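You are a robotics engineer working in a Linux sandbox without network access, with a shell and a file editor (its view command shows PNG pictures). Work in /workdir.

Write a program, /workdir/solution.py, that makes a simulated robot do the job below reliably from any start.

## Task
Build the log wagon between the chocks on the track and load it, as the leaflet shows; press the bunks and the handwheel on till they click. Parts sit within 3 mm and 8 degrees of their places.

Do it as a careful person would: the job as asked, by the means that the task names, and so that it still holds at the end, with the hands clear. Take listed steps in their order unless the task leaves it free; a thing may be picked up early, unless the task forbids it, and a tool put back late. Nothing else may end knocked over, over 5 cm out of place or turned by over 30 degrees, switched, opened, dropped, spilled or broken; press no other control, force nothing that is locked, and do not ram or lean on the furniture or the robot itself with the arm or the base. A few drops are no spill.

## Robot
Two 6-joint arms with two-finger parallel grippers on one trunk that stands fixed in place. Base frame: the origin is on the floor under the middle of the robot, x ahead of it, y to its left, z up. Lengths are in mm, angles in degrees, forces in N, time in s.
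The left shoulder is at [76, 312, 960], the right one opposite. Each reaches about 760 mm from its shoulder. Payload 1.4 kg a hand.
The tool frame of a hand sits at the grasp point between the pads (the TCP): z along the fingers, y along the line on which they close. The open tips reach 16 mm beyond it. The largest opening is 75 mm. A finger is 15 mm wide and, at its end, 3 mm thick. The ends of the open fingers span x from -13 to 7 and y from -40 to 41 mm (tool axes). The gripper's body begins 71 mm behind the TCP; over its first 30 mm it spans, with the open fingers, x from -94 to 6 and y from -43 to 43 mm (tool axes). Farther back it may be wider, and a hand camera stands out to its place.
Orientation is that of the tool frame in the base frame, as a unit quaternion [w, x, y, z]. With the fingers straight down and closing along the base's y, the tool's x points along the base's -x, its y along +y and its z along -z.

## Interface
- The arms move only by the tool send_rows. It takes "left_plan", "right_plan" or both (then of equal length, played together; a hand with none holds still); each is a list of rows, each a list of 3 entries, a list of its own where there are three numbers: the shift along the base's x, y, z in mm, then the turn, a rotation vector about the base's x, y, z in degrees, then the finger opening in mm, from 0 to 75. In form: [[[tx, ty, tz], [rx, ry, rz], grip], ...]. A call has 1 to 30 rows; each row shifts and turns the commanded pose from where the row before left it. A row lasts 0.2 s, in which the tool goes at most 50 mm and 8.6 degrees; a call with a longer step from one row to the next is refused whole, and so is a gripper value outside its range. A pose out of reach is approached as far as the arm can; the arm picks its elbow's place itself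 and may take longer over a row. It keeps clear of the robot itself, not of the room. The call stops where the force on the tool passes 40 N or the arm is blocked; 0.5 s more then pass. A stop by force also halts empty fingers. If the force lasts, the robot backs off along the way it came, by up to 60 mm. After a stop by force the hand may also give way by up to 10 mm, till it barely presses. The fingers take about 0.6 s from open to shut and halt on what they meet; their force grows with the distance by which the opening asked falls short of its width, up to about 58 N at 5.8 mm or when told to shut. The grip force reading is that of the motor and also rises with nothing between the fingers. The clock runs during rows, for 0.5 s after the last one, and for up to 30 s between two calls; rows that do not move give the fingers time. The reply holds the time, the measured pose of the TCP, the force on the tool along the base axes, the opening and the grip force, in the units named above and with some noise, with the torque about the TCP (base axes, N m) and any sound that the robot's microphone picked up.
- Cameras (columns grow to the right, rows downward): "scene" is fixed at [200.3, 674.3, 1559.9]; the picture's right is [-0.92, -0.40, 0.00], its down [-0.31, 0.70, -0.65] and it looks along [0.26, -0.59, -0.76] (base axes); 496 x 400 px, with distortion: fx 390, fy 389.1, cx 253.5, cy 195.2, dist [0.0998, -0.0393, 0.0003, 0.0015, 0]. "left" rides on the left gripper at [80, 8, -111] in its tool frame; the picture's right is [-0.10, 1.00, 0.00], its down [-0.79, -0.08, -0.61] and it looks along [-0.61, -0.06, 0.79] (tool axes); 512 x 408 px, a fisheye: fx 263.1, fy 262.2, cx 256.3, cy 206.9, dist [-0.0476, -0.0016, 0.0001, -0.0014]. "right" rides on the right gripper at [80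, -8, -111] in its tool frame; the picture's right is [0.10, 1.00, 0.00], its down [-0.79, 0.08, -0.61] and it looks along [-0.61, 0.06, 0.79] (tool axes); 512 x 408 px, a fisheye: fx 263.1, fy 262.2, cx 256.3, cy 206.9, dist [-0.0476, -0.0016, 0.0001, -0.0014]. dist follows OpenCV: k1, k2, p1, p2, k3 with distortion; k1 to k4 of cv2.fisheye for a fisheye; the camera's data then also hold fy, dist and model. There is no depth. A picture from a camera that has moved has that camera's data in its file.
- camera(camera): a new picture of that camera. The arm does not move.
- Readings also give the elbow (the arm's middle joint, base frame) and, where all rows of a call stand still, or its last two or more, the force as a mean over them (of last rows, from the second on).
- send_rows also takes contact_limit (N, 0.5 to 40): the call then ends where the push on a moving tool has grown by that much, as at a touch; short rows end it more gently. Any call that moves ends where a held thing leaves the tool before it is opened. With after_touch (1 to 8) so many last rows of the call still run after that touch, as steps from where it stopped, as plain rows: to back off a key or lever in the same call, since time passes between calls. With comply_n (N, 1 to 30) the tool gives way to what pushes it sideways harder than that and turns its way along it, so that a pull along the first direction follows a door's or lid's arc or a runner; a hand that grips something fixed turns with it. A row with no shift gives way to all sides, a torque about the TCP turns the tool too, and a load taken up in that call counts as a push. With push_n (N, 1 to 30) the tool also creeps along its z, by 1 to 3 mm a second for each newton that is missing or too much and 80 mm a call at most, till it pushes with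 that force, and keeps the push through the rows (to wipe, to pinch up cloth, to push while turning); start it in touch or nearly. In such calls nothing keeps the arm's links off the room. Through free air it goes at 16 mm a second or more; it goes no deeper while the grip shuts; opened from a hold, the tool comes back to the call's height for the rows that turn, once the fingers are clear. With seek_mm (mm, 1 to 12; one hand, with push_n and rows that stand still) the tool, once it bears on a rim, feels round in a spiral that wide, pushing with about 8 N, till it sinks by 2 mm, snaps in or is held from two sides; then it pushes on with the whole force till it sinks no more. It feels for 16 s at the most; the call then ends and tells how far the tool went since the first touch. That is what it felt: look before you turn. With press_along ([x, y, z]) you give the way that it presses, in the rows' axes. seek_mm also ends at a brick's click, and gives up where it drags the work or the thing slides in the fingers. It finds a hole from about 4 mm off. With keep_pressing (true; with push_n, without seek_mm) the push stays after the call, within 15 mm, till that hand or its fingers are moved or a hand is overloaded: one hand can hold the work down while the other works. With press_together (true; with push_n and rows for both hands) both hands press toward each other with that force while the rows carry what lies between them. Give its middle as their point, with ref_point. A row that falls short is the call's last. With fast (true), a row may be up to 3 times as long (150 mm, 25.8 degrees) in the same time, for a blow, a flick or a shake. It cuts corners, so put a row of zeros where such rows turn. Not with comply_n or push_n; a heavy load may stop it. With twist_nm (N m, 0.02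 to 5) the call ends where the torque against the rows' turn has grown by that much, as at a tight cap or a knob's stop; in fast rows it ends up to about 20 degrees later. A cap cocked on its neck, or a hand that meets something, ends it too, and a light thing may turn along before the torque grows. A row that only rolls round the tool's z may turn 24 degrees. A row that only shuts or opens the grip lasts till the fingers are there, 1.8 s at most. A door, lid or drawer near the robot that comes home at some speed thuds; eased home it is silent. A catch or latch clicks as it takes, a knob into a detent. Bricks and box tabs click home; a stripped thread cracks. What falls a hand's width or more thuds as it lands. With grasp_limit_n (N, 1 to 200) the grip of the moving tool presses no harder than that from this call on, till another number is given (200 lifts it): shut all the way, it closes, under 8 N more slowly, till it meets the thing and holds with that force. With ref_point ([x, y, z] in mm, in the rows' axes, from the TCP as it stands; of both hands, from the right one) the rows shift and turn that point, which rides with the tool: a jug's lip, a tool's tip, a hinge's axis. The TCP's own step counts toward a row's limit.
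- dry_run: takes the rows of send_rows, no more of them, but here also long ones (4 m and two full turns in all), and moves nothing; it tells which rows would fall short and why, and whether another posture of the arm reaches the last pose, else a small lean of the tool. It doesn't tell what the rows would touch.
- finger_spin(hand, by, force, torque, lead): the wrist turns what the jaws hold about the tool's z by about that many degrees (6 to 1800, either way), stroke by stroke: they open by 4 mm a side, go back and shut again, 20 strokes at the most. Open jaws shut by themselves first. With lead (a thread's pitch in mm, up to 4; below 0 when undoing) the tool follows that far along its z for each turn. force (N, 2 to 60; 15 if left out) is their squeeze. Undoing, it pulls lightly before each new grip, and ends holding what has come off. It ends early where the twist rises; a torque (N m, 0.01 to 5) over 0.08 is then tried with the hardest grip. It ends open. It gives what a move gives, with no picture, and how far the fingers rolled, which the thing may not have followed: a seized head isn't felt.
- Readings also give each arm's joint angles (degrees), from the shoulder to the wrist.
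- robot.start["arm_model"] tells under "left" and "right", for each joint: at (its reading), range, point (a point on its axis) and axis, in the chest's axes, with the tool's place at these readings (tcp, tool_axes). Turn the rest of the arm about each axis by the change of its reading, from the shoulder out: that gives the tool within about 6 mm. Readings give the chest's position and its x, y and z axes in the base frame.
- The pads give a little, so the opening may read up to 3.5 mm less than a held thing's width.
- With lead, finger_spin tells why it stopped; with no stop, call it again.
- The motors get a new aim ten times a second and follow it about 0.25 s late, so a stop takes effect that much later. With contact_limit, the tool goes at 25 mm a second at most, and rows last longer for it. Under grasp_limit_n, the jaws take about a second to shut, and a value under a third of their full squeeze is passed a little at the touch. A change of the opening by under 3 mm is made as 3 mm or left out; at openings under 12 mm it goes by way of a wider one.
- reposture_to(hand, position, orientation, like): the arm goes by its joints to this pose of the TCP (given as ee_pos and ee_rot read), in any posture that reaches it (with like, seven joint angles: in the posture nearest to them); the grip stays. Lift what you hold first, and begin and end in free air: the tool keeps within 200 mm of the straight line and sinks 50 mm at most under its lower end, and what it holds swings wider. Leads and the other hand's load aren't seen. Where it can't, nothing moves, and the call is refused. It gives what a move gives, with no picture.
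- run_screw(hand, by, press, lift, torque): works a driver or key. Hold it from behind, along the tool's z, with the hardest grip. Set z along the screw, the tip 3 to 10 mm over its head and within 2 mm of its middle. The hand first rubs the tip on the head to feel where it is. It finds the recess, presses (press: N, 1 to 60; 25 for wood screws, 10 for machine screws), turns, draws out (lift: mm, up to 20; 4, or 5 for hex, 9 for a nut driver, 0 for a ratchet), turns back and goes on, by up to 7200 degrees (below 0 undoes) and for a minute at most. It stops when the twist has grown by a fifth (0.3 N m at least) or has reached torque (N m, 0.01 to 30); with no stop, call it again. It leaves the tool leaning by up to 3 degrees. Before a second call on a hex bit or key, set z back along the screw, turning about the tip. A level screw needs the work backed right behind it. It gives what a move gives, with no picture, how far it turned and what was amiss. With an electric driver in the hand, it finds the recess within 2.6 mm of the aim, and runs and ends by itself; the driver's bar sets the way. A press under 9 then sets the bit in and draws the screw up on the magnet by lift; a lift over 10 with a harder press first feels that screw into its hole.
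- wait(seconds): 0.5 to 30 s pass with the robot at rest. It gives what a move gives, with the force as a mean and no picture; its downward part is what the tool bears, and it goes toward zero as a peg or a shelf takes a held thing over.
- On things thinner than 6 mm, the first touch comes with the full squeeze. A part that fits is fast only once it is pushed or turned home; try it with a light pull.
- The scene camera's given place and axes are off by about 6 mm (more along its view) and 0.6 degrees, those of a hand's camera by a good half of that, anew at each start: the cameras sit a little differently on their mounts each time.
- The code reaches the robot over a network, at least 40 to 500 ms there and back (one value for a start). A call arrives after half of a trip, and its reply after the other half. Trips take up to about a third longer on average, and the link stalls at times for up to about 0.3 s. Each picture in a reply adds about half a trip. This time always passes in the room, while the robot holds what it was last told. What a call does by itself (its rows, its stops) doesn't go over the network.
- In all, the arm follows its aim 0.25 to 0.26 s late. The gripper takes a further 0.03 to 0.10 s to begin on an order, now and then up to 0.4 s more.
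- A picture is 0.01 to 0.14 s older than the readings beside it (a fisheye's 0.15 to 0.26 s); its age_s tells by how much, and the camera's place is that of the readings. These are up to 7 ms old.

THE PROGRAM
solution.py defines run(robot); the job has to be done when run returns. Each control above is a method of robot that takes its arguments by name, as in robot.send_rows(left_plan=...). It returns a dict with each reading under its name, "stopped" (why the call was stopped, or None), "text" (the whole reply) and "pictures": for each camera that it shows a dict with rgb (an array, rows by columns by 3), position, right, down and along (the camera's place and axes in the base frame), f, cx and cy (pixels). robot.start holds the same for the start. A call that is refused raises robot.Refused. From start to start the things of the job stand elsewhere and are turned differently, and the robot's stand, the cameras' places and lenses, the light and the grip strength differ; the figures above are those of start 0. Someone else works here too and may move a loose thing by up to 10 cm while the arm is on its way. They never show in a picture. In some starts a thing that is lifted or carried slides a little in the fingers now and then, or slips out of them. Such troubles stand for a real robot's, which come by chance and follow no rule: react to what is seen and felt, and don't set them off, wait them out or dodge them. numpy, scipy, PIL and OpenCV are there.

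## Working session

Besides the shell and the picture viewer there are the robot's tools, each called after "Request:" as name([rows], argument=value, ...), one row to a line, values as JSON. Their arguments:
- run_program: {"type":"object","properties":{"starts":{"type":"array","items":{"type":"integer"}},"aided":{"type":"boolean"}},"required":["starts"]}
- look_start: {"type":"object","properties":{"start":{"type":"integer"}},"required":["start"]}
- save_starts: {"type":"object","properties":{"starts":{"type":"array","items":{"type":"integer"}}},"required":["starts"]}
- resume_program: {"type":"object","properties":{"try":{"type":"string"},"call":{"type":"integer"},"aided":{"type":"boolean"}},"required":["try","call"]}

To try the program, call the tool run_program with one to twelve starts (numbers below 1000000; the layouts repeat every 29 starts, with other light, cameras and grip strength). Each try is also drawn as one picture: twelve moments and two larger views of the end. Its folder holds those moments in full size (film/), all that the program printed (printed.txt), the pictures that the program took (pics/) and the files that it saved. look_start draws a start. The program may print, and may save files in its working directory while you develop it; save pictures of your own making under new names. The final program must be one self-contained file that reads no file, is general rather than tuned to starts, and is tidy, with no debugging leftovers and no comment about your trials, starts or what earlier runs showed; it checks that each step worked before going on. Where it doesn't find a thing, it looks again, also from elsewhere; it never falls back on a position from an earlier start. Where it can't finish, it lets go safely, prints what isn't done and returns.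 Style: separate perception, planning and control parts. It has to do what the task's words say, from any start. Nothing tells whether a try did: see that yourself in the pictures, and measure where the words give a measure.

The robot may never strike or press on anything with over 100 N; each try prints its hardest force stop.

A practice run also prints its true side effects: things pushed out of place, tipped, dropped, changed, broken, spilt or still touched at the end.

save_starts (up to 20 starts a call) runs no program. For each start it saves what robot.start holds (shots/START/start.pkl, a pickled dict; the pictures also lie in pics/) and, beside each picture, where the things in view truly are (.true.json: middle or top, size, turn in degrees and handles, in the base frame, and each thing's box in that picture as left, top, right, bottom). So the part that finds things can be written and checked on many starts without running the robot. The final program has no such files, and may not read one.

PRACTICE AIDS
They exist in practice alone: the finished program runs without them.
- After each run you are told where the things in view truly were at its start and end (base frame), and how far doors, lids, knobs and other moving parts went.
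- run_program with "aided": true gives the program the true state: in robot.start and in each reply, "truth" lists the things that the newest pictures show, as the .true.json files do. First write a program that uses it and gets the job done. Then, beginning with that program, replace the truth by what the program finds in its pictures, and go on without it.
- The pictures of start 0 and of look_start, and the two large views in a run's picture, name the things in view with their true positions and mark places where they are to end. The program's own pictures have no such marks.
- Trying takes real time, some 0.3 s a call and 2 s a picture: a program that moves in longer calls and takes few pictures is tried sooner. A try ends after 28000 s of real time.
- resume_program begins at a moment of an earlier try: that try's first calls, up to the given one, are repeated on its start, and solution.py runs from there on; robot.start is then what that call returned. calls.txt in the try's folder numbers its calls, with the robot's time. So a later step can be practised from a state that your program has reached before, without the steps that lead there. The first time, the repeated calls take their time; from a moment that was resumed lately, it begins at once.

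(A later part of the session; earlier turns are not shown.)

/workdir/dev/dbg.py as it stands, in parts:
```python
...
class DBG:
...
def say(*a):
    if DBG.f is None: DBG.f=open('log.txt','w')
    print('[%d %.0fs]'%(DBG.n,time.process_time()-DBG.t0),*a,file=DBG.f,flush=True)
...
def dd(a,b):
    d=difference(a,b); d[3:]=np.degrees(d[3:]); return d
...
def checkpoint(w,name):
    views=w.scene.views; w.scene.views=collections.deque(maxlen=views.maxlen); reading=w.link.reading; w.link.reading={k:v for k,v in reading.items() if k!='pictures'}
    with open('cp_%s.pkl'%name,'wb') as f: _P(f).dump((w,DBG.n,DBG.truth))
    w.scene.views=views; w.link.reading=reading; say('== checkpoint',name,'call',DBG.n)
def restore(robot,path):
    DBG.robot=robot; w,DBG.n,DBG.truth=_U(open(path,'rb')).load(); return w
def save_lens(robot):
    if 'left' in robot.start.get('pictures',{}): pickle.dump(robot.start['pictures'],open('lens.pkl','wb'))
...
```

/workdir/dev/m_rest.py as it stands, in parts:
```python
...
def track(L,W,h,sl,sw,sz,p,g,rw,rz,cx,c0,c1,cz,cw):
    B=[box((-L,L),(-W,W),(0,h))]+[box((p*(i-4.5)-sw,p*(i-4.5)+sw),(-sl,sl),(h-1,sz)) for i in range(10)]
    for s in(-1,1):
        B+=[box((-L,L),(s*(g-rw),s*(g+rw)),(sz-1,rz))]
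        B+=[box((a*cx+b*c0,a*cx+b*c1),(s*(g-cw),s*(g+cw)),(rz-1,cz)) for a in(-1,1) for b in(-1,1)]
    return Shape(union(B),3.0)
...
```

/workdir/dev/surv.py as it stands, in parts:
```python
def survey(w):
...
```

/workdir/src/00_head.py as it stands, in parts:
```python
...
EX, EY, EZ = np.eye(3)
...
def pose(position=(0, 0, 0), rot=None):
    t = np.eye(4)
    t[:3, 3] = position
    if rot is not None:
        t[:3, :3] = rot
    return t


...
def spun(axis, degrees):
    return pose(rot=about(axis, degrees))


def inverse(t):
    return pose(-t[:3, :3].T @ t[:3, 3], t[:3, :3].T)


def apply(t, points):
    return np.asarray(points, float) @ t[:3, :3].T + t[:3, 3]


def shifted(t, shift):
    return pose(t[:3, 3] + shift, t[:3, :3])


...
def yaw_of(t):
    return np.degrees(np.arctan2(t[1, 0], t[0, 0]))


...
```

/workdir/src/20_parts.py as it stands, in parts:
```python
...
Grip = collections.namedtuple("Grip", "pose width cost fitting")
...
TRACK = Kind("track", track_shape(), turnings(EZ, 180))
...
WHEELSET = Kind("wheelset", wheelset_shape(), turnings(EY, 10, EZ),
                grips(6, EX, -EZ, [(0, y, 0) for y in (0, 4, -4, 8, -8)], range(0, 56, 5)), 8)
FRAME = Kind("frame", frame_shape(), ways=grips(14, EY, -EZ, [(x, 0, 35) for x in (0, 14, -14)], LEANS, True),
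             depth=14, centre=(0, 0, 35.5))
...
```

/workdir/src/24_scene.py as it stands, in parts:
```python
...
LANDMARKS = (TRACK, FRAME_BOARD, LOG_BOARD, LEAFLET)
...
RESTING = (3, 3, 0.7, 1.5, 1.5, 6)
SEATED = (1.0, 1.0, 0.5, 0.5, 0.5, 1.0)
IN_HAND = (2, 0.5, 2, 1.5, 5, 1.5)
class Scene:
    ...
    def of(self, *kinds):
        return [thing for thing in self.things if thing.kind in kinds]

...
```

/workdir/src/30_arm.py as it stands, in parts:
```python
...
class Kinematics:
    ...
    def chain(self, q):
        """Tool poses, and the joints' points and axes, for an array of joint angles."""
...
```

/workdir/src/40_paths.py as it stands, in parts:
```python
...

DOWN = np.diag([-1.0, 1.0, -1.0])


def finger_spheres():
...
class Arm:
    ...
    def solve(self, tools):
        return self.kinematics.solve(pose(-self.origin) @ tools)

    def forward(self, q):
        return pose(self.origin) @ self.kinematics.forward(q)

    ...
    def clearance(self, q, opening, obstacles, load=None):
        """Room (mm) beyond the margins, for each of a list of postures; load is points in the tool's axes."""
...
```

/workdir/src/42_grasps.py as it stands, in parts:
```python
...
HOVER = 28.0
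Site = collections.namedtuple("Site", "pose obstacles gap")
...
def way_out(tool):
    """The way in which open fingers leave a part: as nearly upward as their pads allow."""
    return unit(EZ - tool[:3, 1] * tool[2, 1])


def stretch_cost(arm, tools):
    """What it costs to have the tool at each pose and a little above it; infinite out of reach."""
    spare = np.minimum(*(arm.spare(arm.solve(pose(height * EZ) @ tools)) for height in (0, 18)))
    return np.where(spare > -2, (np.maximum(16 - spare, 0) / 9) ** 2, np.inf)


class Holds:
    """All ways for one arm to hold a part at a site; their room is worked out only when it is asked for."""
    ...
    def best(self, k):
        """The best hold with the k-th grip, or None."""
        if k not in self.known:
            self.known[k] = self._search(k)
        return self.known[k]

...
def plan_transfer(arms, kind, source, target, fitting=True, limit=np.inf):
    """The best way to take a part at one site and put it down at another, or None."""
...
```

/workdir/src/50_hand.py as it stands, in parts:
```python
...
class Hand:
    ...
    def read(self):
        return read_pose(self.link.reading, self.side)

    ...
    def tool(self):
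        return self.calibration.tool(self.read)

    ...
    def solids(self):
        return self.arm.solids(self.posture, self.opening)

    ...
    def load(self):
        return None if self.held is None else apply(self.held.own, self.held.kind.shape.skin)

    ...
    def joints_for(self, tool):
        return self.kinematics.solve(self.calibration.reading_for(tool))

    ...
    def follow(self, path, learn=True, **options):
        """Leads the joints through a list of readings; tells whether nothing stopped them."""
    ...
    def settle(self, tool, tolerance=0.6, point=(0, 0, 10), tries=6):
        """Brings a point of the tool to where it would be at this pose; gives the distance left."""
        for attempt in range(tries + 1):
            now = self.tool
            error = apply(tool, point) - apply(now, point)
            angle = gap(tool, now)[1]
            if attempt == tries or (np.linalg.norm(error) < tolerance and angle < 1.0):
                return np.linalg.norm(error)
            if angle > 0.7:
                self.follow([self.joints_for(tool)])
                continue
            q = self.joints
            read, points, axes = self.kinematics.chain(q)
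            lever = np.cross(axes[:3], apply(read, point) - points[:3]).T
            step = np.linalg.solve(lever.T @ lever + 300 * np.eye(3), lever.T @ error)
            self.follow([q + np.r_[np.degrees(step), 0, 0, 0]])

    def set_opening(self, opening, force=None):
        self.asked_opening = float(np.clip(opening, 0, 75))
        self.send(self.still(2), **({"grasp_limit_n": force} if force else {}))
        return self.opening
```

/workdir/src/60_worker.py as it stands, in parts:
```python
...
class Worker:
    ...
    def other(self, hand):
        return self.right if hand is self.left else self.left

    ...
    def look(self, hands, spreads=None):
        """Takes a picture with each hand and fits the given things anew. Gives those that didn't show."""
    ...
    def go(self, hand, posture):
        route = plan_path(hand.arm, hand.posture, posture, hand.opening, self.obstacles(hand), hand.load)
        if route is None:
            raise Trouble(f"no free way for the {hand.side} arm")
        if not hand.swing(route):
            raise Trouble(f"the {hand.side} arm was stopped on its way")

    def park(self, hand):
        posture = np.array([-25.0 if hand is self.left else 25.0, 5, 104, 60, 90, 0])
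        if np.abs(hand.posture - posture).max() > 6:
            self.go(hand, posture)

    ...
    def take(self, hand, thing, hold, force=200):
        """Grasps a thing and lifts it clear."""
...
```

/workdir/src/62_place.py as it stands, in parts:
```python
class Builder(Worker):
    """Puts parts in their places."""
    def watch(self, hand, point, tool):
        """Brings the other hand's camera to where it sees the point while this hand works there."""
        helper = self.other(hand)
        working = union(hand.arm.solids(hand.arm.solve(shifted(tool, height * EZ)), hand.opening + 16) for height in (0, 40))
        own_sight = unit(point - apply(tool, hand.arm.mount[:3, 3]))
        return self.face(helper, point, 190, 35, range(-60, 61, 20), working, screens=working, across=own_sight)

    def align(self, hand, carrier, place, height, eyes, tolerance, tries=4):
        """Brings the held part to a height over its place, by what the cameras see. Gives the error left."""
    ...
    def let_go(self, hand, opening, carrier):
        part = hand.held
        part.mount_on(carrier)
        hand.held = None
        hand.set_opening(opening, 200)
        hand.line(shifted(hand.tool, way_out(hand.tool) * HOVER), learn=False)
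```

```bash
cd /workdir && cat dev/dbg.py dev/surv.py dev/ex7.py dev/ex8.py dev/ov.py dev/data.py dev/load.py dev/evalfind.py dev/ef.sh; ls runs; ls runs/013* | head -20
```

```text
# ---- development harness ----
import pickle, time, os, re, traceback
np.set_printoptions(precision=2, suppress=True, linewidth=200)
cv2.setNumThreads(1)
class DBG:
    n=0; f=None; truth={}; t0=time.process_time(); shot=0; robot=None
def say(*a):
    if DBG.f is None: DBG.f=open('log.txt','w')
    print('[%d %.0fs]'%(DBG.n,time.process_time()-DBG.t0),*a,file=DBG.f,flush=True)
_call=Link.call
def call(self,name,**a):
    DBG.n+=1
    r=_call(self,name,**a)
    if r.get('truth'): DBG.last_truth=r['truth']
    for t in r.get('truth',[]): DBG.truth[(t['name'],tuple(t['centre']))]=t
    txt=r['text']; extra=[l for l in txt.split('\n') if not re.match(r'(time_s|left_|right_|chest|$)',l)]
    if name!='camera' and (r.get('stopped') or len(extra)>DBG.__dict__.get('quiet',1)): say('   >>',name,{k:v for k,v in a.items() if 'plan' not in k},r.get('stopped'),' / '.join(extra)[:400])
    return r
Link.call=call
def dd(a,b):
    d=difference(a,b); d[3:]=np.degrees(d[3:]); return d
def overlay(v,things,scene,centre,name,half=80,sc=3):
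    u=np.round(v.project(centre)).astype(int); u=np.clip(u,half-20,[511-half+20,407-half+20])
    im=cv2.warpAffine(v.rgb[:,:,::-1],np.array([[-sc,0,sc*(u[0]+half)],[0,-sc,sc*(u[1]+half)]],float),(2*half*sc,2*half*sc),flags=cv2.INTER_CUBIC)
    im=(255*(im/255.)**0.7).astype(np.uint8)
    for t,col in zip(things,[(0,0,255),(255,255,0),(0,255,255),(255,0,255)]*3):
        for q in (u+half-visible_lines(t.kind.shape,t.pose,v,scene.screens(t))[1])*sc: cv2.circle(im,tuple(np.round(q*16).astype(int)),14,col,-1,cv2.LINE_AA,4)
    cv2.putText(im,name,(5,18),0,0.55,(0,255,255),2); os.makedirs('o',exist_ok=True); cv2.imwrite('o/'+name+'.jpg',im,[1,88])
_look=Worker.look
def look(self,hands,spreads=None):
    before={t:t.pose for t in spreads or {}}; own={t:t.own for t in before}; tools=[h.tool for h in hands]
    missing=_look(self,hands,spreads); views=list(self.scene.views)[-len(hands):]
    for k,(h,v,t) in enumerate(zip(hands,views,tools)):
        name='%03d'%(DBG.n-len(hands)+1+k)
        say('  look',name,h.side,'share %.2f'%v.share,'innov',dd(h.tool,t),'doubt %.2f'%v.doubt(h.tool[:3,3]))
        if spreads: overlay(v,list(spreads),self.scene,list(spreads)[0].centre,name)
        if DBG.__dict__.get('keep',True):
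            os.makedirs('w',exist_ok=True)
            pickle.dump(dict(rgb=v.rgb,side=h.side,pose=v.pose,cov=v.covariance,share=v.share,mount=v.mount,opening=v.fingers.opening,screens=(v.screens.poses,v.screens.halves,v.screens.round),things=[(t.kind.name,t.pose,t is h.held) for t in self.scene.things]),open('w/'+name+'.pkl','wb'))
    for t in before:
        f=self.fits.get(t)
        say('     ',t.kind.name,'MISSING' if t in missing else ' '.join('%.2f/%d'%e for e in f.each),'own moved',dd(t.own,own[t]),'at',t.pose[:3,3])
    return missing
Worker.look=look
class _P(pickle.Pickler):
    def persistent_id(s,o):
        if isinstance(o,Kind): return ('kind',o.name)
        if isinstance(o,type) and globals().get(o.__name__) is o: return ('class',o.__name__)
        if o is DBG.robot: return ('robot','')
class _U(pickle.Unpickler):
    def persistent_load(s,p):
        if p[0]=='kind': return [k for k in globals().values() if isinstance(k,Kind) and k.name==p[1]][0]
        return globals()[p[1]] if p[0]=='class' else DBG.robot
def checkpoint(w,name):
    views=w.scene.views; w.scene.views=collections.deque(maxlen=views.maxlen); reading=w.link.reading; w.link.reading={k:v for k,v in reading.items() if k!='pictures'}
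    with open('cp_%s.pkl'%name,'wb') as f: _P(f).dump((w,DBG.n,DBG.truth))
    w.scene.views=views; w.link.reading=reading; say('== checkpoint',name,'call',DBG.n)
def restore(robot,path):
    DBG.robot=robot; w,DBG.n,DBG.truth=_U(open(path,'rb')).load(); return w
def save_lens(robot):
    if 'left' in robot.start.get('pictures',{}): pickle.dump(robot.start['pictures'],open('lens.pkl','wb'))
NAMES={'wheelset':WHEELSET,'wagon frame':FRAME,'knuckle coupler':COUPLER,'stake':STAKE,'log':LOG,'log bunk':BUNK,'brake handwheel':HANDWHEEL,'chocked track':TRACK,'wagon frame board':FRAME_BOARD,'wheel and log board':LOG_BOARD}
def survey(w):
    L,R=w.hands; S=w.scene
    for hand,spots in((L,[(390,200,0,5),(400,90,-15,10),(430,330,10,25)]),(R,[(390,-130,10,5),(400,-20,20,10),(420,-260,0,20)])):
        if hand is R:
            k=Calibration.ORIGIN; R.calibration.state[k]=L.calibration.state[k]; R.calibration.covariance[k,k]=L.calibration.covariance[k,k]+np.eye(3)
        for x,y,yaw,lean in spots:
            w.go(hand,hand.arm.solve(pose((x,y,900),about(EZ,yaw)@about(EY,-lean)@DOWN))); w.look([hand])
        w.park(hand)
    def add(kind,low,high,n):
        F=find(kind,list(S.views),low,high,n,S.solids()); S.things+=[Thing(kind,f.pose) for f in F]; say(kind.name,[(f.pose[:3,3],round(f.support,2)) for f in F])
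    add(TRACK,(350,-100,742),(680,250,742),1); xt,yt=S.things[0].pose[:2,3]
    add(LEAFLET,(xt+190,yt-200,742),(xt+290,yt+80,742),1)
    S.room=box((150,1500),(-900,900),(600,830))
    for hand,spots in((L,[(-110,260,70,0),(-110,260,55,-50),(10,260,70,0),(170,260,60,0),(0,0,65,0)]),(R,[(-150,-190,70,0),(-150,-310,70,0),(-150,-250,55,55),(-150,-250,55,-55),(30,-280,65,0)])):
        for dx,dy,el,az in spots:
            if w.face(hand,(xt+dx,yt+dy,750.),250,el,(az,)): w.look([hand])
        w.park(hand)
    add(FRAME_BOARD,(xt-130,yt+190,742),(xt+20,yt+350,742),1); add(LOG_BOARD,(xt-110,yt-350,742),(xt+50,yt-200,742),1)
    add(FRAME,(xt-160,yt+180,742),(xt+60,yt+430,752),1); add(LOG,(xt-150,yt-400,742),(xt+200,yt-150,752),3)
    add(STAKE,(xt-240,yt+140,742),(xt+60,yt+330,755),4)
    add(COUPLER,(xt-240,yt+130,742),(xt+290,yt+430,752),2); add(HANDWHEEL,(xt-240,yt+130,742),(xt+290,yt+430,752),1)
    add(BUNK,(xt-240,yt-490,742),(xt+60,yt-90,754),2); add(WHEELSET,(xt-240,yt-490,742),(xt+60,yt-90,754),2)
    S.room=box((xt-240,1500),(-1200,1200),(600,742))
def replan(w,hand,goal,gap_=4):
    part=hand.held; ob=w.scene.room+w.scene.solids(part)
    return Holds(hand.arm,part.kind,Site(goal,ob,gap_),[Grip(inverse(part.own),hand.opening+1.5,0,True)]).best(0)
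def transfer(w,th,carrier,place,hands,insert,helper=True,pick_gap=8,put_gap=4):
    S=w.scene; ob=S.room+S.solids(th)
    tr=plan_transfer([h.arm for h in hands],th.kind,Site(th.pose,ob,pick_gap),Site(carrier.pose@place,ob,put_gap))
    hand=[h for h in hands if h.arm is tr.arm][0]; say('TRANSFER',th.kind.name,hand.side,'cost %.2f'%tr.cost,tr.take.tool[:3,2],tr.put.tool[:3,2])
    w.park(w.other(hand)); w.take(hand,th,tr.take); say('held',hand.opening)
    hold=replan(w,hand,carrier.pose@place,put_gap) or tr.put
    place=inverse(carrier.pose)@hold.tool@th.own
    w.go(hand,hand.arm.solve(shifted(hold.tool,(th.kind.depth+16)*EZ)))
    eyes=[hand]+([w.other(hand)] if helper and w.watch(hand,(carrier.pose@place)[:3,3],hold.tool) else [])
    say('align',w.align(hand,carrier,place,th.kind.depth+3,eyes,0.5))
    insert(w,hand,carrier,place,eyes)
    say('before release',dd(inverse(carrier.pose)@th.pose,place))
    w.let_go(hand,hold.opening,carrier); w.look(eyes,{th:RESTING}|({} if carrier.kind in LANDMARKS else {carrier:SEATED})); say('RESULT',th.kind.name,dd(th.own,place),th.own[:3,3])
def lower(w,hand,carrier,place,eyes):
    th=hand.held; hand.line(carrier.pose@pose(-0.5*EZ)@place@inverse(th.own),4,learn=False); say('force',hand.force)
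    w.look(eyes,{th:IN_HAND}|({} if carrier.kind in LANDMARKS else {carrier:SEATED}))
def run(robot):
    DBG.robot=robot; save_lens(robot); w=Worker.__new__(Builder); w.__init__(robot); S=w.scene
    try:
        survey(w); checkpoint(w,'survey')
        track=S.of(TRACK)[0]
        if track.pose[1,0]>0: track.pose=track.pose@spun(EZ,180)
        for th,x in zip(S.of(WHEELSET),(-52,52)): transfer(w,th,track,pose((x,0,42)),w.hands,lower)
        checkpoint(w,'wheels')
        transfer(w,S.of(FRAME)[0],track,pose((0,0,32.5)),w.hands,lower); checkpoint(w,'frame')
    except Exception: say(traceback.format_exc())
def run(robot):
    DBG.robot=robot; DBG.quiet=9; w=Worker(robot); h=w.left; K=h.kinematics; rec=[]
    w.go(h,h.arm.solve(pose((430,150,900),about(EY,-20)@DOWN)))
    def mv(d,n,tag,**o):
        r=h.send([[(np.array(d)/n).tolist(),[0,0,0],75]]*n+h.still(0 if o else 1),**o); rec.append((tag,h.read,h.joints,h.force,r['time_s'])); return r
    for k in range(25): mv((0,0,10),1,'up1'); mv((0,0,-10),1,'down1')
    for k in range(15): mv((0,0,10),8,'up8'); mv((0,0,-10),8,'down8')
    for k in range(12):
        mv((0,0,20),1,'up'); mv((0,0,-8),1,'pre'); r=mv((0,0,0),1,'creep',push_n=3,press_along=[0,0,-1])
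        if k==0: say(r['text'])
    pickle.dump(rec,open('rec.pkl','wb'))
import sys,glob,cv2,numpy as np
d=sys.argv[1]; names=sys.argv[2:]; fs=sorted(glob.glob(d+'/o/*.jpg'))
cols=4; scale=0.8
sel=[]
for n in names:
    if n.startswith('c'): cols=int(n[1:]); continue
    if n.startswith('s'): scale=float(n[1:]); continue
    a,b=(n.split('-')+[n])[:2]; sel+=[f for f in fs if int(a)<=int(f.split('/')[-1][:-4])<=int(b)]
ims=[cv2.resize(cv2.imread(f),None,fx=scale,fy=scale,interpolation=cv2.INTER_AREA) for f in (sel or fs)]
cols=min(cols,len(ims))
while len(ims)%cols: ims.append(ims[0]*0)
cv2.imwrite('/workdir/v/a.png',np.vstack([np.hstack(ims[i:i+cols]) for i in range(0,len(ims),cols)]))
exec(open('/workdir/dev/load.py').read())
def load_views(path):
    D=pickle.load(open(path,'rb')); V=[]; lens={}
    for i,d in enumerate(D['views']):
        if d['side'] not in lens: lens[d['side']]=Lens(d['picture'])
        v=View(d['picture'],lens[d['side']],d['opening']); v.pose,v.covariance,v.share,v.mount=d['pose'],d['cov'],d['share'],d['mount']; v.side=d['side']; v.tag=d['tag']; v.i=i; V.append(v)
    return D,V
def upright(v,scale=1.0,gamma=0.8,text=None,dots=()):
    im=v.rgb[:,:,::-1]; im=(255*(im/255.)**gamma).astype(np.uint8)
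    im=cv2.resize(cv2.rotate(im,cv2.ROTATE_180),None,fx=scale,fy=scale,interpolation=cv2.INTER_AREA if scale<1 else cv2.INTER_CUBIC)
    for px,col in dots:
        for q in ([511,407]-px+.5)*scale-.5: cv2.circle(im,tuple(np.round(q*16).astype(int)),12,col,-1,cv2.LINE_AA,4)
    cv2.putText(im,str(v.i) if text is None else text,(5,18),0,0.6,(0,255,255),2); return im
def crop(v,centre,half=48,sc=4,gamma=0.7,dots=(),text=None):
    u=np.round(v.project(centre)).astype(int)
    im=cv2.warpAffine(v.rgb[:,:,::-1],np.array([[-sc,0,sc*(u[0]+half)],[0,-sc,sc*(u[1]+half)]],float),(2*half*sc,2*half*sc),flags=cv2.INTER_CUBIC)
    im=(255*(im/255.)**gamma).astype(np.uint8)
    for px,col in dots:
        for q in (u+half-px)*sc: cv2.circle(im,tuple(np.round(q*16).astype(int)),14,col,-1,cv2.LINE_AA,4)
    cv2.putText(im,str(v.i) if text is None else text,(5,18),0,0.55,(0,255,255),2); return im
def sheet(ims,cols,name='/workdir/v/a.png'):
    ims=list(ims)
    while len(ims)%cols: ims.append(ims[0]*0)
    cv2.imwrite(name,np.vstack([np.hstack(ims[i:i+cols]) for i in range(0,len(ims),cols)]))
KINDS={'wheelset':WHEELSET,'wagon frame':FRAME,'knuckle coupler':COUPLER,'stake':STAKE,'log':LOG,'log bunk':BUNK,'brake handwheel':HANDWHEEL,'chocked track':TRACK,'wagon frame board':FRAME_BOARD,'wheel and log board':LOG_BOARD}
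def offset(D): return np.r_[wrapped(D['origin']-[-8.5,-5],50),0]
def truth_things(D):
    out=[]
    for t in D['truth']:
        k=KINDS.get(t['name'])
        if k is None: continue
        h=k.shape.hull; c=(h.min(0)+h.max(0))/2; R=about(EZ,t['yaw'])
        out.append((k,pose(np.array(t['centre'])+offset(D)-R@c,R),t))
    return out
NK={k.name:k for k in list(globals().values()) if isinstance(k,Kind)}
_LENS={}
def wview(run,n,lensrun=None):
    d=pickle.load(open('%s/w/%03d.pkl'%(run,n),'rb')); lr=lensrun or run
    if lr not in _LENS: P=pickle.load(open(lr+'/lens.pkl','rb')); _LENS[lr]={s:(P[s],Lens(P[s])) for s in('left','right')}
    p,lens=_LENS[lr][d['side']]; v=View(dict(p,rgb=d['rgb']),lens,d['opening'])
    v.pose,v.covariance,v.share,v.mount,v.side,v.i=d['pose'],d['cov'],d['share'],d['mount'],d['side'],n; v.screens=Solids(*d['screens'])
    v.things=[Thing(NK[k],t) for k,t,h in d['things']]; v.held=[t for t,(k,_,h) in zip(v.things,d['things']) if h]
    return v
import glob,pickle,json,time,sys,os
for _f in sorted(glob.glob('/workdir/src/*.py')): exec(compile(open(_f).read(),_f,'exec'))
np.set_printoptions(precision=2, suppress=True, linewidth=200)
import os; os.environ['OPENBLAS_NUM_THREADS']='1'
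exec(open('/workdir/dev/data.py').read())
cv2.setNumThreads(1)
def err(kind,a,b):
    if kind in(WHEELSET,LOG,STAKE,HANDWHEEL):
        ax={WHEELSET:1,LOG:0}.get(kind,2); c=a[:3,ax]@b[:3,ax]
        return np.linalg.norm(a[:3,3]-b[:3,3]),np.degrees(np.arccos(np.clip(abs(c) if ax<2 else c,-1,1)))
    return min((gap(a@s,b) for s in kind.symmetries),key=lambda g:g[1])
def run(path,verbose):
    D,V=load_views(path+'/views.pkl'); G=pickle.load(open(path+'/gt.pkl','rb')); others=Solids(); out=[]
    def go(kind,views,low,high,n):
        nonlocal others
        t=time.time(); F=find(kind,views,low,high,n,others); dt=time.time()-t
        gts=[g for g in G if g[0]==kind.name]; s=''
        for g in gts:
            e=[err(kind,f.pose,g[1]) for f in F]
            if not e: s+=' MISSING'; continue
            j=int(np.argmin([a[0] for a in e])); bad=e[j][0]>2 or e[j][1]>6
            s+=' %s[%.1f %.0f s%.2f/%.2f p%.2f]'%('BAD' if bad else '',*e[j],F[j].support,g[2],F[j].paint)
        fp=[f for _,f in find.rated if min(np.linalg.norm(apply(f.pose,kind.centre)-apply(g[1],kind.centre)) for g in gts)>15]
        s+=' fp '+' '.join('s%.2f p%.2f'%(f.support,f.paint) for f in sorted(fp,key=lambda f:-f.support-.5*f.paint)[:1])
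        if verbose or 'BAD' in s or 'MISS' in s: print(path[-7:],'%-11s %.1fs'%(kind.name,dt),s,flush=True)
        for f in F: others=others+kind.shape.body.at(f.pose)
        return F
    tr=go(TRACK,V[:6],(350,-100,742),(680,250,742),1)[0]; xt,yt=tr.pose[:2,3]
    F=find(LEAFLET,V[:6],(xt+190,yt-200,742),(xt+290,yt+80,742),1,Solids()); print(path[-7:],'leaflet',[(f.pose[:3,3]-[xt,yt,0],round(f.support,2)) for f in F]); others=others+LEAFLET.shape.body.at(F[0].pose)
    L=[v for v in V if v.side=='left']; R=[v for v in V if v.side=='right']
    go(FRAME_BOARD,L,(xt-130,yt+190,742),(xt+20,yt+350,742),1); go(LOG_BOARD,R,(xt-110,yt-350,742),(xt+50,yt-200,742),1)
    go(FRAME,L,(xt-160,yt+180,742),(xt+60,yt+430,752),1); go(LOG,R,(xt-150,yt-400,742),(xt+200,yt-150,752),3)
    go(STAKE,L,(xt-240,yt+140,742),(xt+60,yt+330,755),4)
    go(COUPLER,L,(xt-240,yt+130,742),(xt+290,yt+430,752),2); go(HANDWHEEL,L,(xt-240,yt+130,742),(xt+290,yt+430,752),1)
    go(BUNK,R,(xt-240,yt-490,742),(xt+60,yt-90,754),2); go(WHEELSET,R,(xt-240,yt-490,742),(xt+60,yt-90,754),2)
for p in sys.argv[2:]: run(p,int(sys.argv[1]))
cd /workdir; v=$1; shift; n=$#; h=$(( (n+1)/2 ))
python dev/evalfind.py $v "${@:1:h}" > /tmp/a.txt 2>&1 & python dev/evalfind.py $v "${@:h+1}" > /tmp/b.txt 2>&1; wait; cat /tmp/a.txt /tmp/b.txt
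002_start1
004_start0
005_start4
006_start4
007_start4
008_start4
009_start4
009_start7
010_start0
010_start1
010_start10
010_start11
010_start2
010_start3
010_start4
010_start5
010_start6
010_start7
010_start8
010_start9
011_start4
012_start4
013_start4
014_start4
calls.txt
film
film.png
pics
printed.txt
rec.pkl
solution.py
```

View /workdir/start0/pics/000_scene.png

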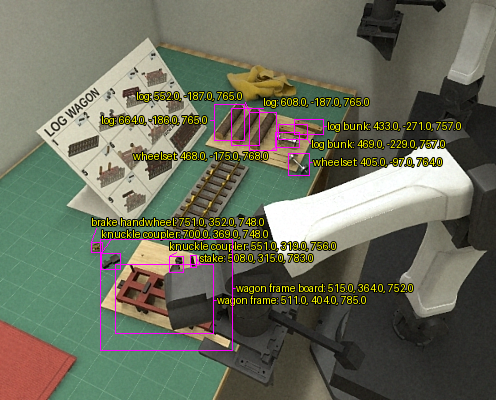

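```bash
cd /workdir && ls runs/011_start4 runs/012_start4 v; cat runs/012_start4/log.txt | tail -50; tail -5 runs/012_start4/calls.txt; head -5 runs/012_start4/calls.txt
```

```text
runs/011_start4:
calls.txt
cp_held.pkl
cp_survey.pkl
film
film.png
lens.pkl
log.txt
o
pics
printed.txt
solution.py
w

runs/012_start4:
calls.txt
cp_survey.pkl
film
film.png
lens.pkl
log.txt
o
pics
printed.txt
solution.py
w

v:
a.png
b.png
m0.png
m12.png
[43 3s]   look 043 right share 0.96 innov [-0.26  0.71  0.42 -0.12 -0.08  0.19] doubt 0.33 drift 0.58
[50 3s]   look 050 right share 0.88 innov [ 1.13 -1.12  0.45 -0.13 -0.49 -0.3 ] doubt 0.84 drift 0.70
[52 3s]   look 052 right share 0.95 innov [-1.31 -0.23 -1.12 -0.06  0.05  0.06] doubt 0.33 drift 0.46
[54 3s]   look 054 right share 0.95 innov [ 0.39  0.3   0.57 -0.05 -0.28  0.03] doubt 0.35 drift 0.25
[55 4s] frame board [(array([383.7 , 358.96, 742.  ]), np.float64(0.62))]
[55 5s] log board [(array([ 377.86, -175.18,  742.  ]), np.float64(0.68))]
[55 7s] frame [(array([387.1 , 398.43, 749.89]), np.float64(0.78))]
[55 8s] log [(array([ 380.17, -175.14,  764.68]), np.float64(0.77)), (array([ 436.29, -173.49,  764.65]), np.float64(0.76)), (array([ 492.58, -171.9 ,  764.58]), np.float64(0.71))]
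[55 10s] stake [(array([294.78, 318.33, 753.94]), np.float64(0.79)), (array([257.17, 323.01, 751.99]), np.float64(0.78)), (array([368.27, 311.75, 753.17]), np.float64(0.76)), (array([331.69, 314.99, 753.98]), np.float64(0.76))]
[55 13s] coupler [(array([475.3 , 282.81, 749.92]), np.float64(0.79)), (array([411.85, 308.7 , 748.95]), np.float64(0.72))]
[55 14s] handwheel [(array([613.45, 329.32, 741.73]), np.float64(0.65))]
[55 16s] bunk [(array([ 257.2 , -232.56,  763.95]), np.float64(0.74)), (array([ 298.71, -296.86,  761.83]), np.float64(0.74))]
[55 21s] wheelset [(array([277.55, -58.93, 763.5 ]), np.float64(0.59)), (array([ 295.57, -163.66,  768.21]), np.float64(0.59))]
[55 21s] == checkpoint survey call 55
[55 21s] TRANSFER wheelset left cost 0.13 [ 0.33 -0.42 -0.85] [ 0.34  0.   -0.94]
[63 21s]   look 063 left share 0.96 innov [ 2.98  5.59 -2.77  0.74 -0.97 -0.07] doubt 0.23 drift 0.94
[63 21s]       wheelset 0.60/210 own moved [ 0.27 -0.4  -0.29  1.26  0.96 -0.14] at [277.81 -59.33 763.22]
[76 22s]   look 076 left share 0.95 innov [ 0.25  0.18  0.14 -0.06  0.   -0.  ] doubt 0.21 drift 1.01
[76 22s]       wheelset 0.65/185 own moved [-0.31  0.28  0.13  0.41  0.31 -0.27] at [277.5  -59.04 763.35]
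[90 22s]   look 090 left share 0.95 innov [-0.18 -0.22 -0.93  0.24  0.07  0.08] doubt 0.22 drift 1.16
[90 22s]       wheelset 0.64/161 own moved [-1.34 -0.29  0.07  0.32 -0.12  0.9 ] at [276.93 -60.3  785.61]
[90 22s] held 4.9
[108 23s]   look 107 left share 0.92 innov [ 2.64 -0.85  3.06 -0.59 -0.61  0.11] doubt 0.21 drift 0.52
[108 23s]   look 108 right share 0.92 innov [ 1.36  0.8  -3.14 -0.28  0.01  0.31] doubt 0.37 drift 0.83
[108 23s]       wheelset 0.62/161 0.57/207 own moved [-0.2   0.32 -0.76 -0.25 -1.09 -0.76] at [420.74 149.03 797.03]
[108 23s] align (np.float64(2.1803579374718782), np.float64(1.4620962534623836))
[109 23s] force [-1.4  0.8  3.2]
[116 24s]   look 115 left share 0.91 innov [ 0.03 -0.75  1.06  0.02 -0.1  -0.09] doubt 0.20 drift 0.35
[116 24s]   look 116 right share 0.91 innov [-0.06  0.34 -0.23 -0.01  0.02  0.07] doubt 0.32 drift 0.81
[116 24s]       wheelset 0.64/165 0.62/196 own moved [ 0.09  0.07  0.52 -0.02  0.67 -0.07] at [424.26 148.99 785.94]
[116 24s] before release [ 0.06  3.15  2.19 -0.05  0.06 -0.21]
[125 25s]   look 124 left share 0.95 innov [-0.16 -0.59 -1.21  0.01  0.01 -0.04] doubt 0.21 drift 0.95
[125 25s]   look 125 right share 0.92 innov [-0.07  0.1  -0.18 -0.01  0.04  0.03] doubt 0.31 drift 0.78
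[125 25s]       wheelset 0.60/204 0.62/221 own moved [-0.1  -0.12 -0.96  2.1  -0.    0.14] at [424.13 149.12 784.91]
[125 25s] RESULT wheelset [-0.04  3.03  1.23  2.05  0.06 -0.07] [-52.04   3.03  43.23]
[125 25s] TRANSFER wheelset left cost 0.13 [ 0.33  0.01 -0.94] [ 0.34  0.   -0.94]
[127 26s] Traceback (most recent call last):
  File "solution.py", line 1914, in run
    for th,x in zip(S.of(WHEELSET),(-52,52)): transfer(w,th,track,pose((x,0,42)),w.hands,lower)
                                              ~~~~~~~~^^^^^^^^^^^^^^^^^^^^^^^^^^^^^^^^^^^^^^^^^
  File "solution.py", line 1896, in transfer
    w.park(w.other(hand)); w.take(hand,th,tr.take); say('held',hand.opening)
                           ~~~~~~^^^^^^^^^^^^^^^^^
  File "solution.py", line 1751, in take
    self.go(hand, hand.arm.solve(tool_at(HOVER)))
    ~~~~~~~^^^^^^^^^^^^^^^^^^^^^^^^^^^^^^^^^^^^^^
  File "solution.py", line 1725, in go
    raise Trouble(f"no free way for the {hand.side} arm")
<run_path>.Trouble: no free way for the left arm

123 175.3 s wait
124 175.5 s camera
125 176.8 s wait
126 182.4 s send_rows
127 183.6 s send_rows
1 1.7 s send_rows
2 1.9 s camera
3 4.1 s send_rows
4 4.3 s camera
5 7.2 s send_rows
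```

```bash
cd /workdir && cat > /tmp/t1.py <<'E'
exec(open('/workdir/dev/load.py').read())
exec(open('/workdir/dev/dbg.py').read())
w=restore(None,'runs/012_start4/cp_survey.pkl'); S=w.scene; L,R=w.hands
a,b=S.of(WHEELSET); track=S.of(TRACK)[0]
print(track.pose[:3,3],yaw_of(track.pose))
if track.pose[1,0]>0: track.pose=track.pose@spun(EZ,180)
a.pose=track.pose@pose((-52,0,42))
ob=S.room+S.solids(b)
tr=plan_transfer([L.arm],b.kind,Site(b.pose,ob,8),Site(track.pose@pose((52,0,42)),ob,4))
g=L.arm.solve(shifted(tr.take.tool,way_out(tr.take.tool)*HOVER)); print(g, L.posture,R.posture)
print(L.arm.clearance(g[None],tr.take.opening,S.room+S.solids()),L.arm.clearance(g[None],tr.take.opening,R.solids))
print(L.arm.kinematics.limits,L.arm.base,R.arm.base)
E
python /tmp/t1.py; cat runs/012_start4/printed.txt | head; python - <<'E'
import json
print(open('/workdir/shots/4/pics/000_scene.true.json').read()[:3000])
E
```

```text
[421.11  96.94 742.07] 90.03298221970788
[ 64.53  60.    52.    59.81 107.66  64.96] [-25.03   5.11 103.73  60.23  90.27  -0.66] [ 25.08   4.99 104.09  60.25  90.2    0.01]
[16.06] [-39.46]
[[-148.  173.]
 [ -88.  118.]
 [   2.  175.]
 [ -88.   88.]
 [   2.  178.]
 [-118.  118.]] [ 59.77 295.55 914.28] [  59.38 -303.6   919.04]
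{"time_s": 0.0, "things": [{"name": "wheelset", "centre": [292.0, -56.0, 764.0], "size": [36.0, 76.0, 36.0], "yaw": 33.0, "tilt": 25, "foot_top_z": [733.0, 794.0], "box": [292, 174, 306, 203]}, {"name": "wheelset", "centre": [310.0, -160.0, 768.0], "size": [36.0, 76.0, 36.0], "yaw": -88.0, "tilt": 0, "foot_top_z": [750.0, 787.0]}, {"name": "wagon frame", "centre": [401.0, 402.0, 785.0], "size": [248.0, 76.0, 71.0], "yaw": -5.0, "tilt": 0, "foot_top_z": [750.0, 821.0], "box": [47, 254, 179, 368]}, {"name": "knuckle coupler", "centre": [426.0, 312.0, 756.0], "size": [40.0, 18.0, 12.0], "yaw": -95.0, "tilt": 0, "foot_top_z": [750.0, 762.0], "box": [129, 267, 151, 289]}, {"name": "knuckle coupler", "centre": [490.0, 286.0, 756.0], "size": [40.0, 18.0, 12.0], "yaw": -42.0, "tilt": 0, "foot_top_z": [750.0, 762.0], "box": [118, 245, 131, 265]}, {"name": "stake", "centre": [272.0, 325.0, 783.0], "size": [8.0, 8.0, 60.0], "yaw": -95.0, "tilt": 0, "foot_top_z": [753.0, 813.0], "box": [205, 295, 211, 319]}, {"name": "stake", "centre": [309.0, 321.0, 783.0], "size": [8.0, 8.0, 60.0], "yaw": -95.0, "tilt": 0, "foot_top_z": [753.0, 813.0], "box": [187, 284, 194, 308]}, {"name": "stake", "centre": [346.0, 318.0, 783.0], "size": [8.0, 8.0, 60.0], "yaw": -95.0, "tilt": 0, "foot_top_z": [753.0, 813.0], "box": [169, 273, 178, 297]}, {"name": "stake", "centre": [383.0, 315.0, 783.0], "size": [8.0, 8.0, 60.0], "yaw": -95.0, "tilt": 0, "foot_top_z": [753.0, 813.0], "box": [153, 263, 161, 288]}, {"name": "log", "centre": [506.0, -169.0, 765.0], "size": [150.0, 30.0, 30.0], "yaw": -88.0, "tilt": 0, "foot_top_z": [750.0, 780.0], "box": [228, 118, 264, 157]}, {"name": "log", "centre": [450.0, -170.0, 765.0], "size": [150.0, 30.0, 30.0], "yaw": -88.0, "tilt": 0, "foot_top_z": [750.0, 780.0], "box":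 [244, 124, 283, 163]}, {"name": "log", "centre": [394.0, -172.0, 765.0], "size": [150.0, 30.0, 30.0], "yaw": -88.0, "tilt": 0, "foot_top_z": [750.0, 781.0], "box": [265, 132, 295, 170]}, {"name": "log bunk", "centre": [272.0, -230.0, 757.0], "size": [18.0, 88.0, 14.0], "yaw": 98.0, "tilt": 0, "foot_top_z": [750.0, 764.0], "box": [357, 153, 361, 162]}, {"name": "log bunk", "centre": [313.0, -292.0, 755.0], "size": [18.0, 88.0, 14.0], "yaw": 78.0, "tilt": 19, "foot_top_z": [742.0, 767.0]}, {"name": "brake handwheel", "centre": [627.0, 332.0, 748.0], "size": [24.0, 26.0, 13.0], "yaw": -155.0, "tilt": 0, "foot_top_z": [742.0, 755.0], "box": [43, 239, 58, 250]}, {"name": "chocked track", "centre": [435.0, 100.0, 758.0], "size": [280.0, 110.0, 32.0], "yaw": -90.0, "tilt": 0, "foot_top_z": [742.0, 774.0], "box": [141, 167, 263, 265]}]}
```

```bash
cd /workdir && cat >> /tmp/t1.py <<'E'
for h in w.hands: print(h.side,h.tool[:3,3],h.kinematics.axes[0],h.kinematics.rest,h.kinematics.limits.T, h.arm.forward(np.array([-30,5,104,60,90,0.]))[:3,3])
E
python /tmp/t1.py
```

```text
[421.11  96.94 742.07] 90.03298221970788
[ 64.53  60.    52.    59.81 107.66  64.96] [-25.03   5.11 103.73  60.23  90.27  -0.66] [ 25.08   4.99 104.09  60.25  90.2    0.01]
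[16.06] [-39.46]
[[-148.  173.]
 [ -88.  118.]
 [   2.  175.]
 [ -88.   88.]
 [   2.  178.]
 [-118.  118.]] [ 59.77 295.55 914.28] [  59.38 -303.6   919.04]
left [328.4  422.49 951.49] [ 0.  0. -1.] [17.23 14.87 91.76 72.86 89.7  16.69] [[-148.  -88.    2.  -88.    2. -118.]
 [ 173.  118.  175.   88.  178.  118.]] [316.8  444.04 950.83]
right [ 326.98 -178.77  955.33] [0. 0. 1.] [43.72 16.45 84.26 78.87 90.46 43.22] [[-148.  -88.    2.  -88.    2. -118.]
 [ 173.  118.  175.   88.  178.  118.]] [ 316.5  -451.84  955.68]
```

View /workdir/runs/012_start4/film.png

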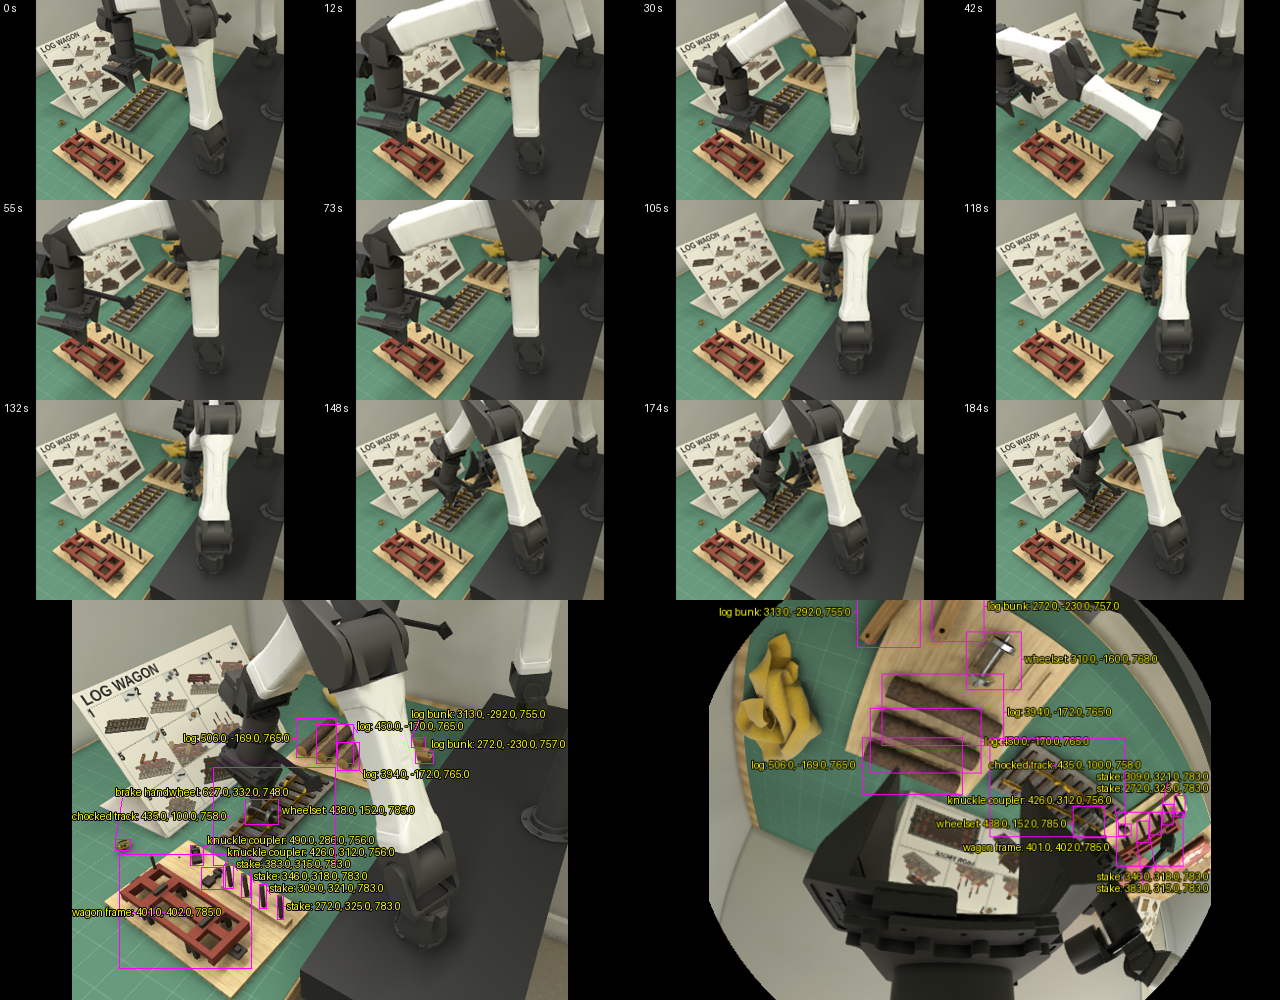

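```bash
cd /workdir && python - <<'E'
import re
def sub(f,a,b):
    s=open(f).read(); assert a in s,(f,a); open(f,'w').write(s.replace(a,b))
sub('src/60_worker.py','''        posture = np.array([-25.0 if hand is self.left else 25.0, 5, 104, 60, 90, 0])
        if np.abs(hand.posture - posture).max() > 6:
            self.go(hand, posture)''','''        if np.abs(hand.posture - PARKED).max() > 6:
            self.go(hand, PARKED)''')
sub('src/40_paths.py','DOWN = np.diag([-1.0, 1.0, -1.0])\n','DOWN = np.diag([-1.0, 1.0, -1.0])\nPARKED = np.array([-28.0, 5, 104, 60, 90, 0])\n')
sub('src/42_grasps.py','''    spare = np.minimum(*(arm.spare(arm.solve(pose(height * EZ) @ tools)) for height in (0, 18)))
    return np.where(spare > -2, (np.maximum(16 - spare, 0) / 9) ** 2, np.inf)''','''    low, high = (arm.solve(pose(height * EZ) @ tools) for height in (0, 18))
    spare = np.minimum(arm.spare(low), arm.spare(high))
    inward = np.maximum(low[:, 0] - 45, 0)
    return np.where((spare > -2) & (inward < 22), (np.maximum(16 - spare, 0) / 9) ** 2 + (inward / 12) ** 2, np.inf)''')
sub('src/50_hand.py','''            if angle > 0.7:
                self.follow([self.joints_for(tool)])
                continue
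            q = self.joints
            read, points, axes = self.kinematics.chain(q)
            lever = np.cross(axes[:3], apply(read, point) - points[:3]).T
            step = np.linalg.solve(lever.T @ lever + 300 * np.eye(3), lever.T @ error)
            self.follow([q + np.r_[np.degrees(step), 0, 0, 0]])
''','''            if angle > 0.7:
                self.follow([self.joints_for(tool)])
            else:
                self.nudge(error, point)

    def nudge(self, shift, point=(0, 0, 10), learn=True):
        """Shifts a point of the tool a little by the three big joints, the wrist staying as it is."""
        q = self.joints
        read, points, axes = self.kinematics.chain(q)
        lever = np.cross(axes[:3], apply(read, point) - points[:3]).T
        step = np.linalg.solve(lever.T @ lever + 300 * np.eye(3), lever.T @ shift)
        return self.follow([q + np.r_[np.degrees(step), 0, 0, 0]], learn)
''')
E
cat > dev/ex9.py <<'E'
def replan(w,hand,goal,gap_=4):
    part=hand.held; ob=w.scene.room+w.scene.solids(part)
    return Holds(hand.arm,part.kind,Site(goal,ob,gap_),[Grip(inverse(part.own),hand.opening+1.5,0,True)]).best(0)
def fetch(w,th,carrier,place,hands,pick_gap=8,put_gap=4):
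    S=w.scene; ob=S.room+S.solids(th)
    tr=plan_transfer([h.arm for h in hands],th.kind,Site(th.pose,ob,pick_gap),Site(carrier.pose@place,ob,put_gap))
    hand=[h for h in hands if h.arm is tr.arm][0]; say('TRANSFER',th.kind.name,hand.side,'cost %.2f'%tr.cost,tr.take.tool[:3,2],tr.put.tool[:3,2])
    w.park(w.other(hand)); w.take(hand,th,tr.take); say('held',hand.opening)
    return hand,tr
def transfer(w,th,carrier,place,hands,insert,helper=True,pick_gap=8,put_gap=4):
    hand,tr=fetch(w,th,carrier,place,hands,pick_gap,put_gap)
    hold=replan(w,hand,carrier.pose@place,put_gap) or tr.put
    place=inverse(carrier.pose)@hold.tool@th.own
    w.go(hand,hand.arm.solve(shifted(hold.tool,(th.kind.depth+16)*EZ)))
    eyes=[hand]+([w.other(hand)] if helper and w.watch(hand,(carrier.pose@place)[:3,3],hold.tool) else [])
    say('align',w.align(hand,carrier,place,th.kind.depth+3,eyes,0.5))
    insert(w,hand,carrier,place,eyes)
    say('before release',dd(inverse(carrier.pose)@th.pose,place))
    w.let_go(hand,hold.opening,carrier); w.look(eyes,{th:RESTING}|({} if carrier.kind in LANDMARKS else {carrier:SEATED})); say('RESULT',th.kind.name,dd(th.own,place),th.own[:3,3])
def lower(w,hand,carrier,place,eyes):
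    th=hand.held; goal=carrier.pose@place
    for k in range(12):
        e=(goal-th.pose)[:3,3]; say('    step',e,hand.force)
        if e[2]>-0.6: break
        e[2]=max(e[2]-0.3,-3); hand.nudge(e,th.own[:3,3])
    w.look(eyes,{th:IN_HAND}|({} if carrier.kind in LANDMARKS else {carrier:SEATED}))
E
cat > /tmp/main.py <<'E'
def run(robot):
    DBG.robot=robot; save_lens(robot); w=Builder(robot); S=w.scene
    try:
        survey(w); checkpoint(w,'survey')
        track=S.of(TRACK)[0]
        if track.pose[1,0]>0: track.pose=track.pose@spun(EZ,180)
        for th,x in zip(S.of(WHEELSET),(-52,52)): transfer(w,th,track,pose((x,0,42)),w.hands,lower)
        checkpoint(w,'wheels')
        transfer(w,S.of(FRAME)[0],track,pose((0,0,32.5)),w.hands,lower); checkpoint(w,'frame')
    except Exception: say(traceback.format_exc())
E
dev/mk.sh dev/dbg.py dev/surv.py dev/ex9.py /tmp/main.py
```

```text
1932 solution.py
```

Request:
run_program(starts=[4])

```text
start 4: the program ran to its end; ended at 357 s after 236 calls; force stops 0; side effects: none; picture: runs/015_start4/film.png
truly, at the start (base frame, mm): wheelset middle [292.0, -56.0, 764.0], turned 33.0 degrees; wheelset middle [310.0, -160.0, 768.0], turned -88.0 degrees; wagon frame middle [401.0, 402.0, 785.0], turned -5.0 degrees; knuckle coupler middle [426.0, 312.0, 756.0], turned -95.0 degrees; knuckle coupler middle [490.0, 286.0, 756.0], turned -42.0 degrees; stake middle [272.0, 325.0, 783.0], turned -95.0 degrees; stake middle [309.0, 321.0, 783.0], turned -95.0 degrees; stake middle [346.0, 318.0, 783.0], turned -95.0 degrees; stake middle [383.0, 315.0, 783.0], turned -95.0 degrees; log middle [506.0, -169.0, 765.0], turned -88.0 degrees; log middle [450.0, -170.0, 765.0], turned -88.0 degrees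; log middle [394.0, -172.0, 765.0], turned -88.0 degrees; log bunk middle [272.0, -230.0, 757.0], turned 98.0 degrees; log bunk middle [313.0, -292.0, 755.0], turned 78.0 degrees; brake handwheel middle [627.0, 332.0, 748.0], turned -155.0 degrees; chocked track middle [435.0, 100.0, 758.0], turned -90.0 degrees
truly, at the end (base frame, mm): wheelset middle [435.0, 152.0, 784.0], turned -90.0 degrees; wheelset middle [435.0, 48.0, 784.0], turned -90.0 degrees; wagon frame middle [436.0, 100.0, 810.0], turned -90.0 degrees; knuckle coupler middle [426.0, 312.0, 756.0], turned -95.0 degrees; knuckle coupler middle [490.0, 286.0, 756.0], turned -42.0 degrees; stake middle [272.0, 325.0, 783.0], turned -95.0 degrees; stake middle [309.0, 321.0, 783.0], turned -95.0 degrees; stake middle [346.0, 318.0, 783.0], turned -95.0 degrees; stake middle [383.0, 315.0, 783.0], turned -95.0 degrees; log middle [506.0, -169.0, 765.0], turned -88.0 degrees; log middle [450.0, -170.0, 765.0], turned -88.0 degrees; log middle [394.0, -172.0, 765.0], turned -88.0 degrees; log bunk middle [272.0, -230.0, 757.0], turned 98.0 degrees; log bunk middle [313.0, -292.0, 755.0], turned 78.0 degrees; brake handwheel middle [627.0, 332.0, 748.0], turned -155.0 degrees; chocked track middle [435.0, 100.0, 758.0], turned -90.0 degrees
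```

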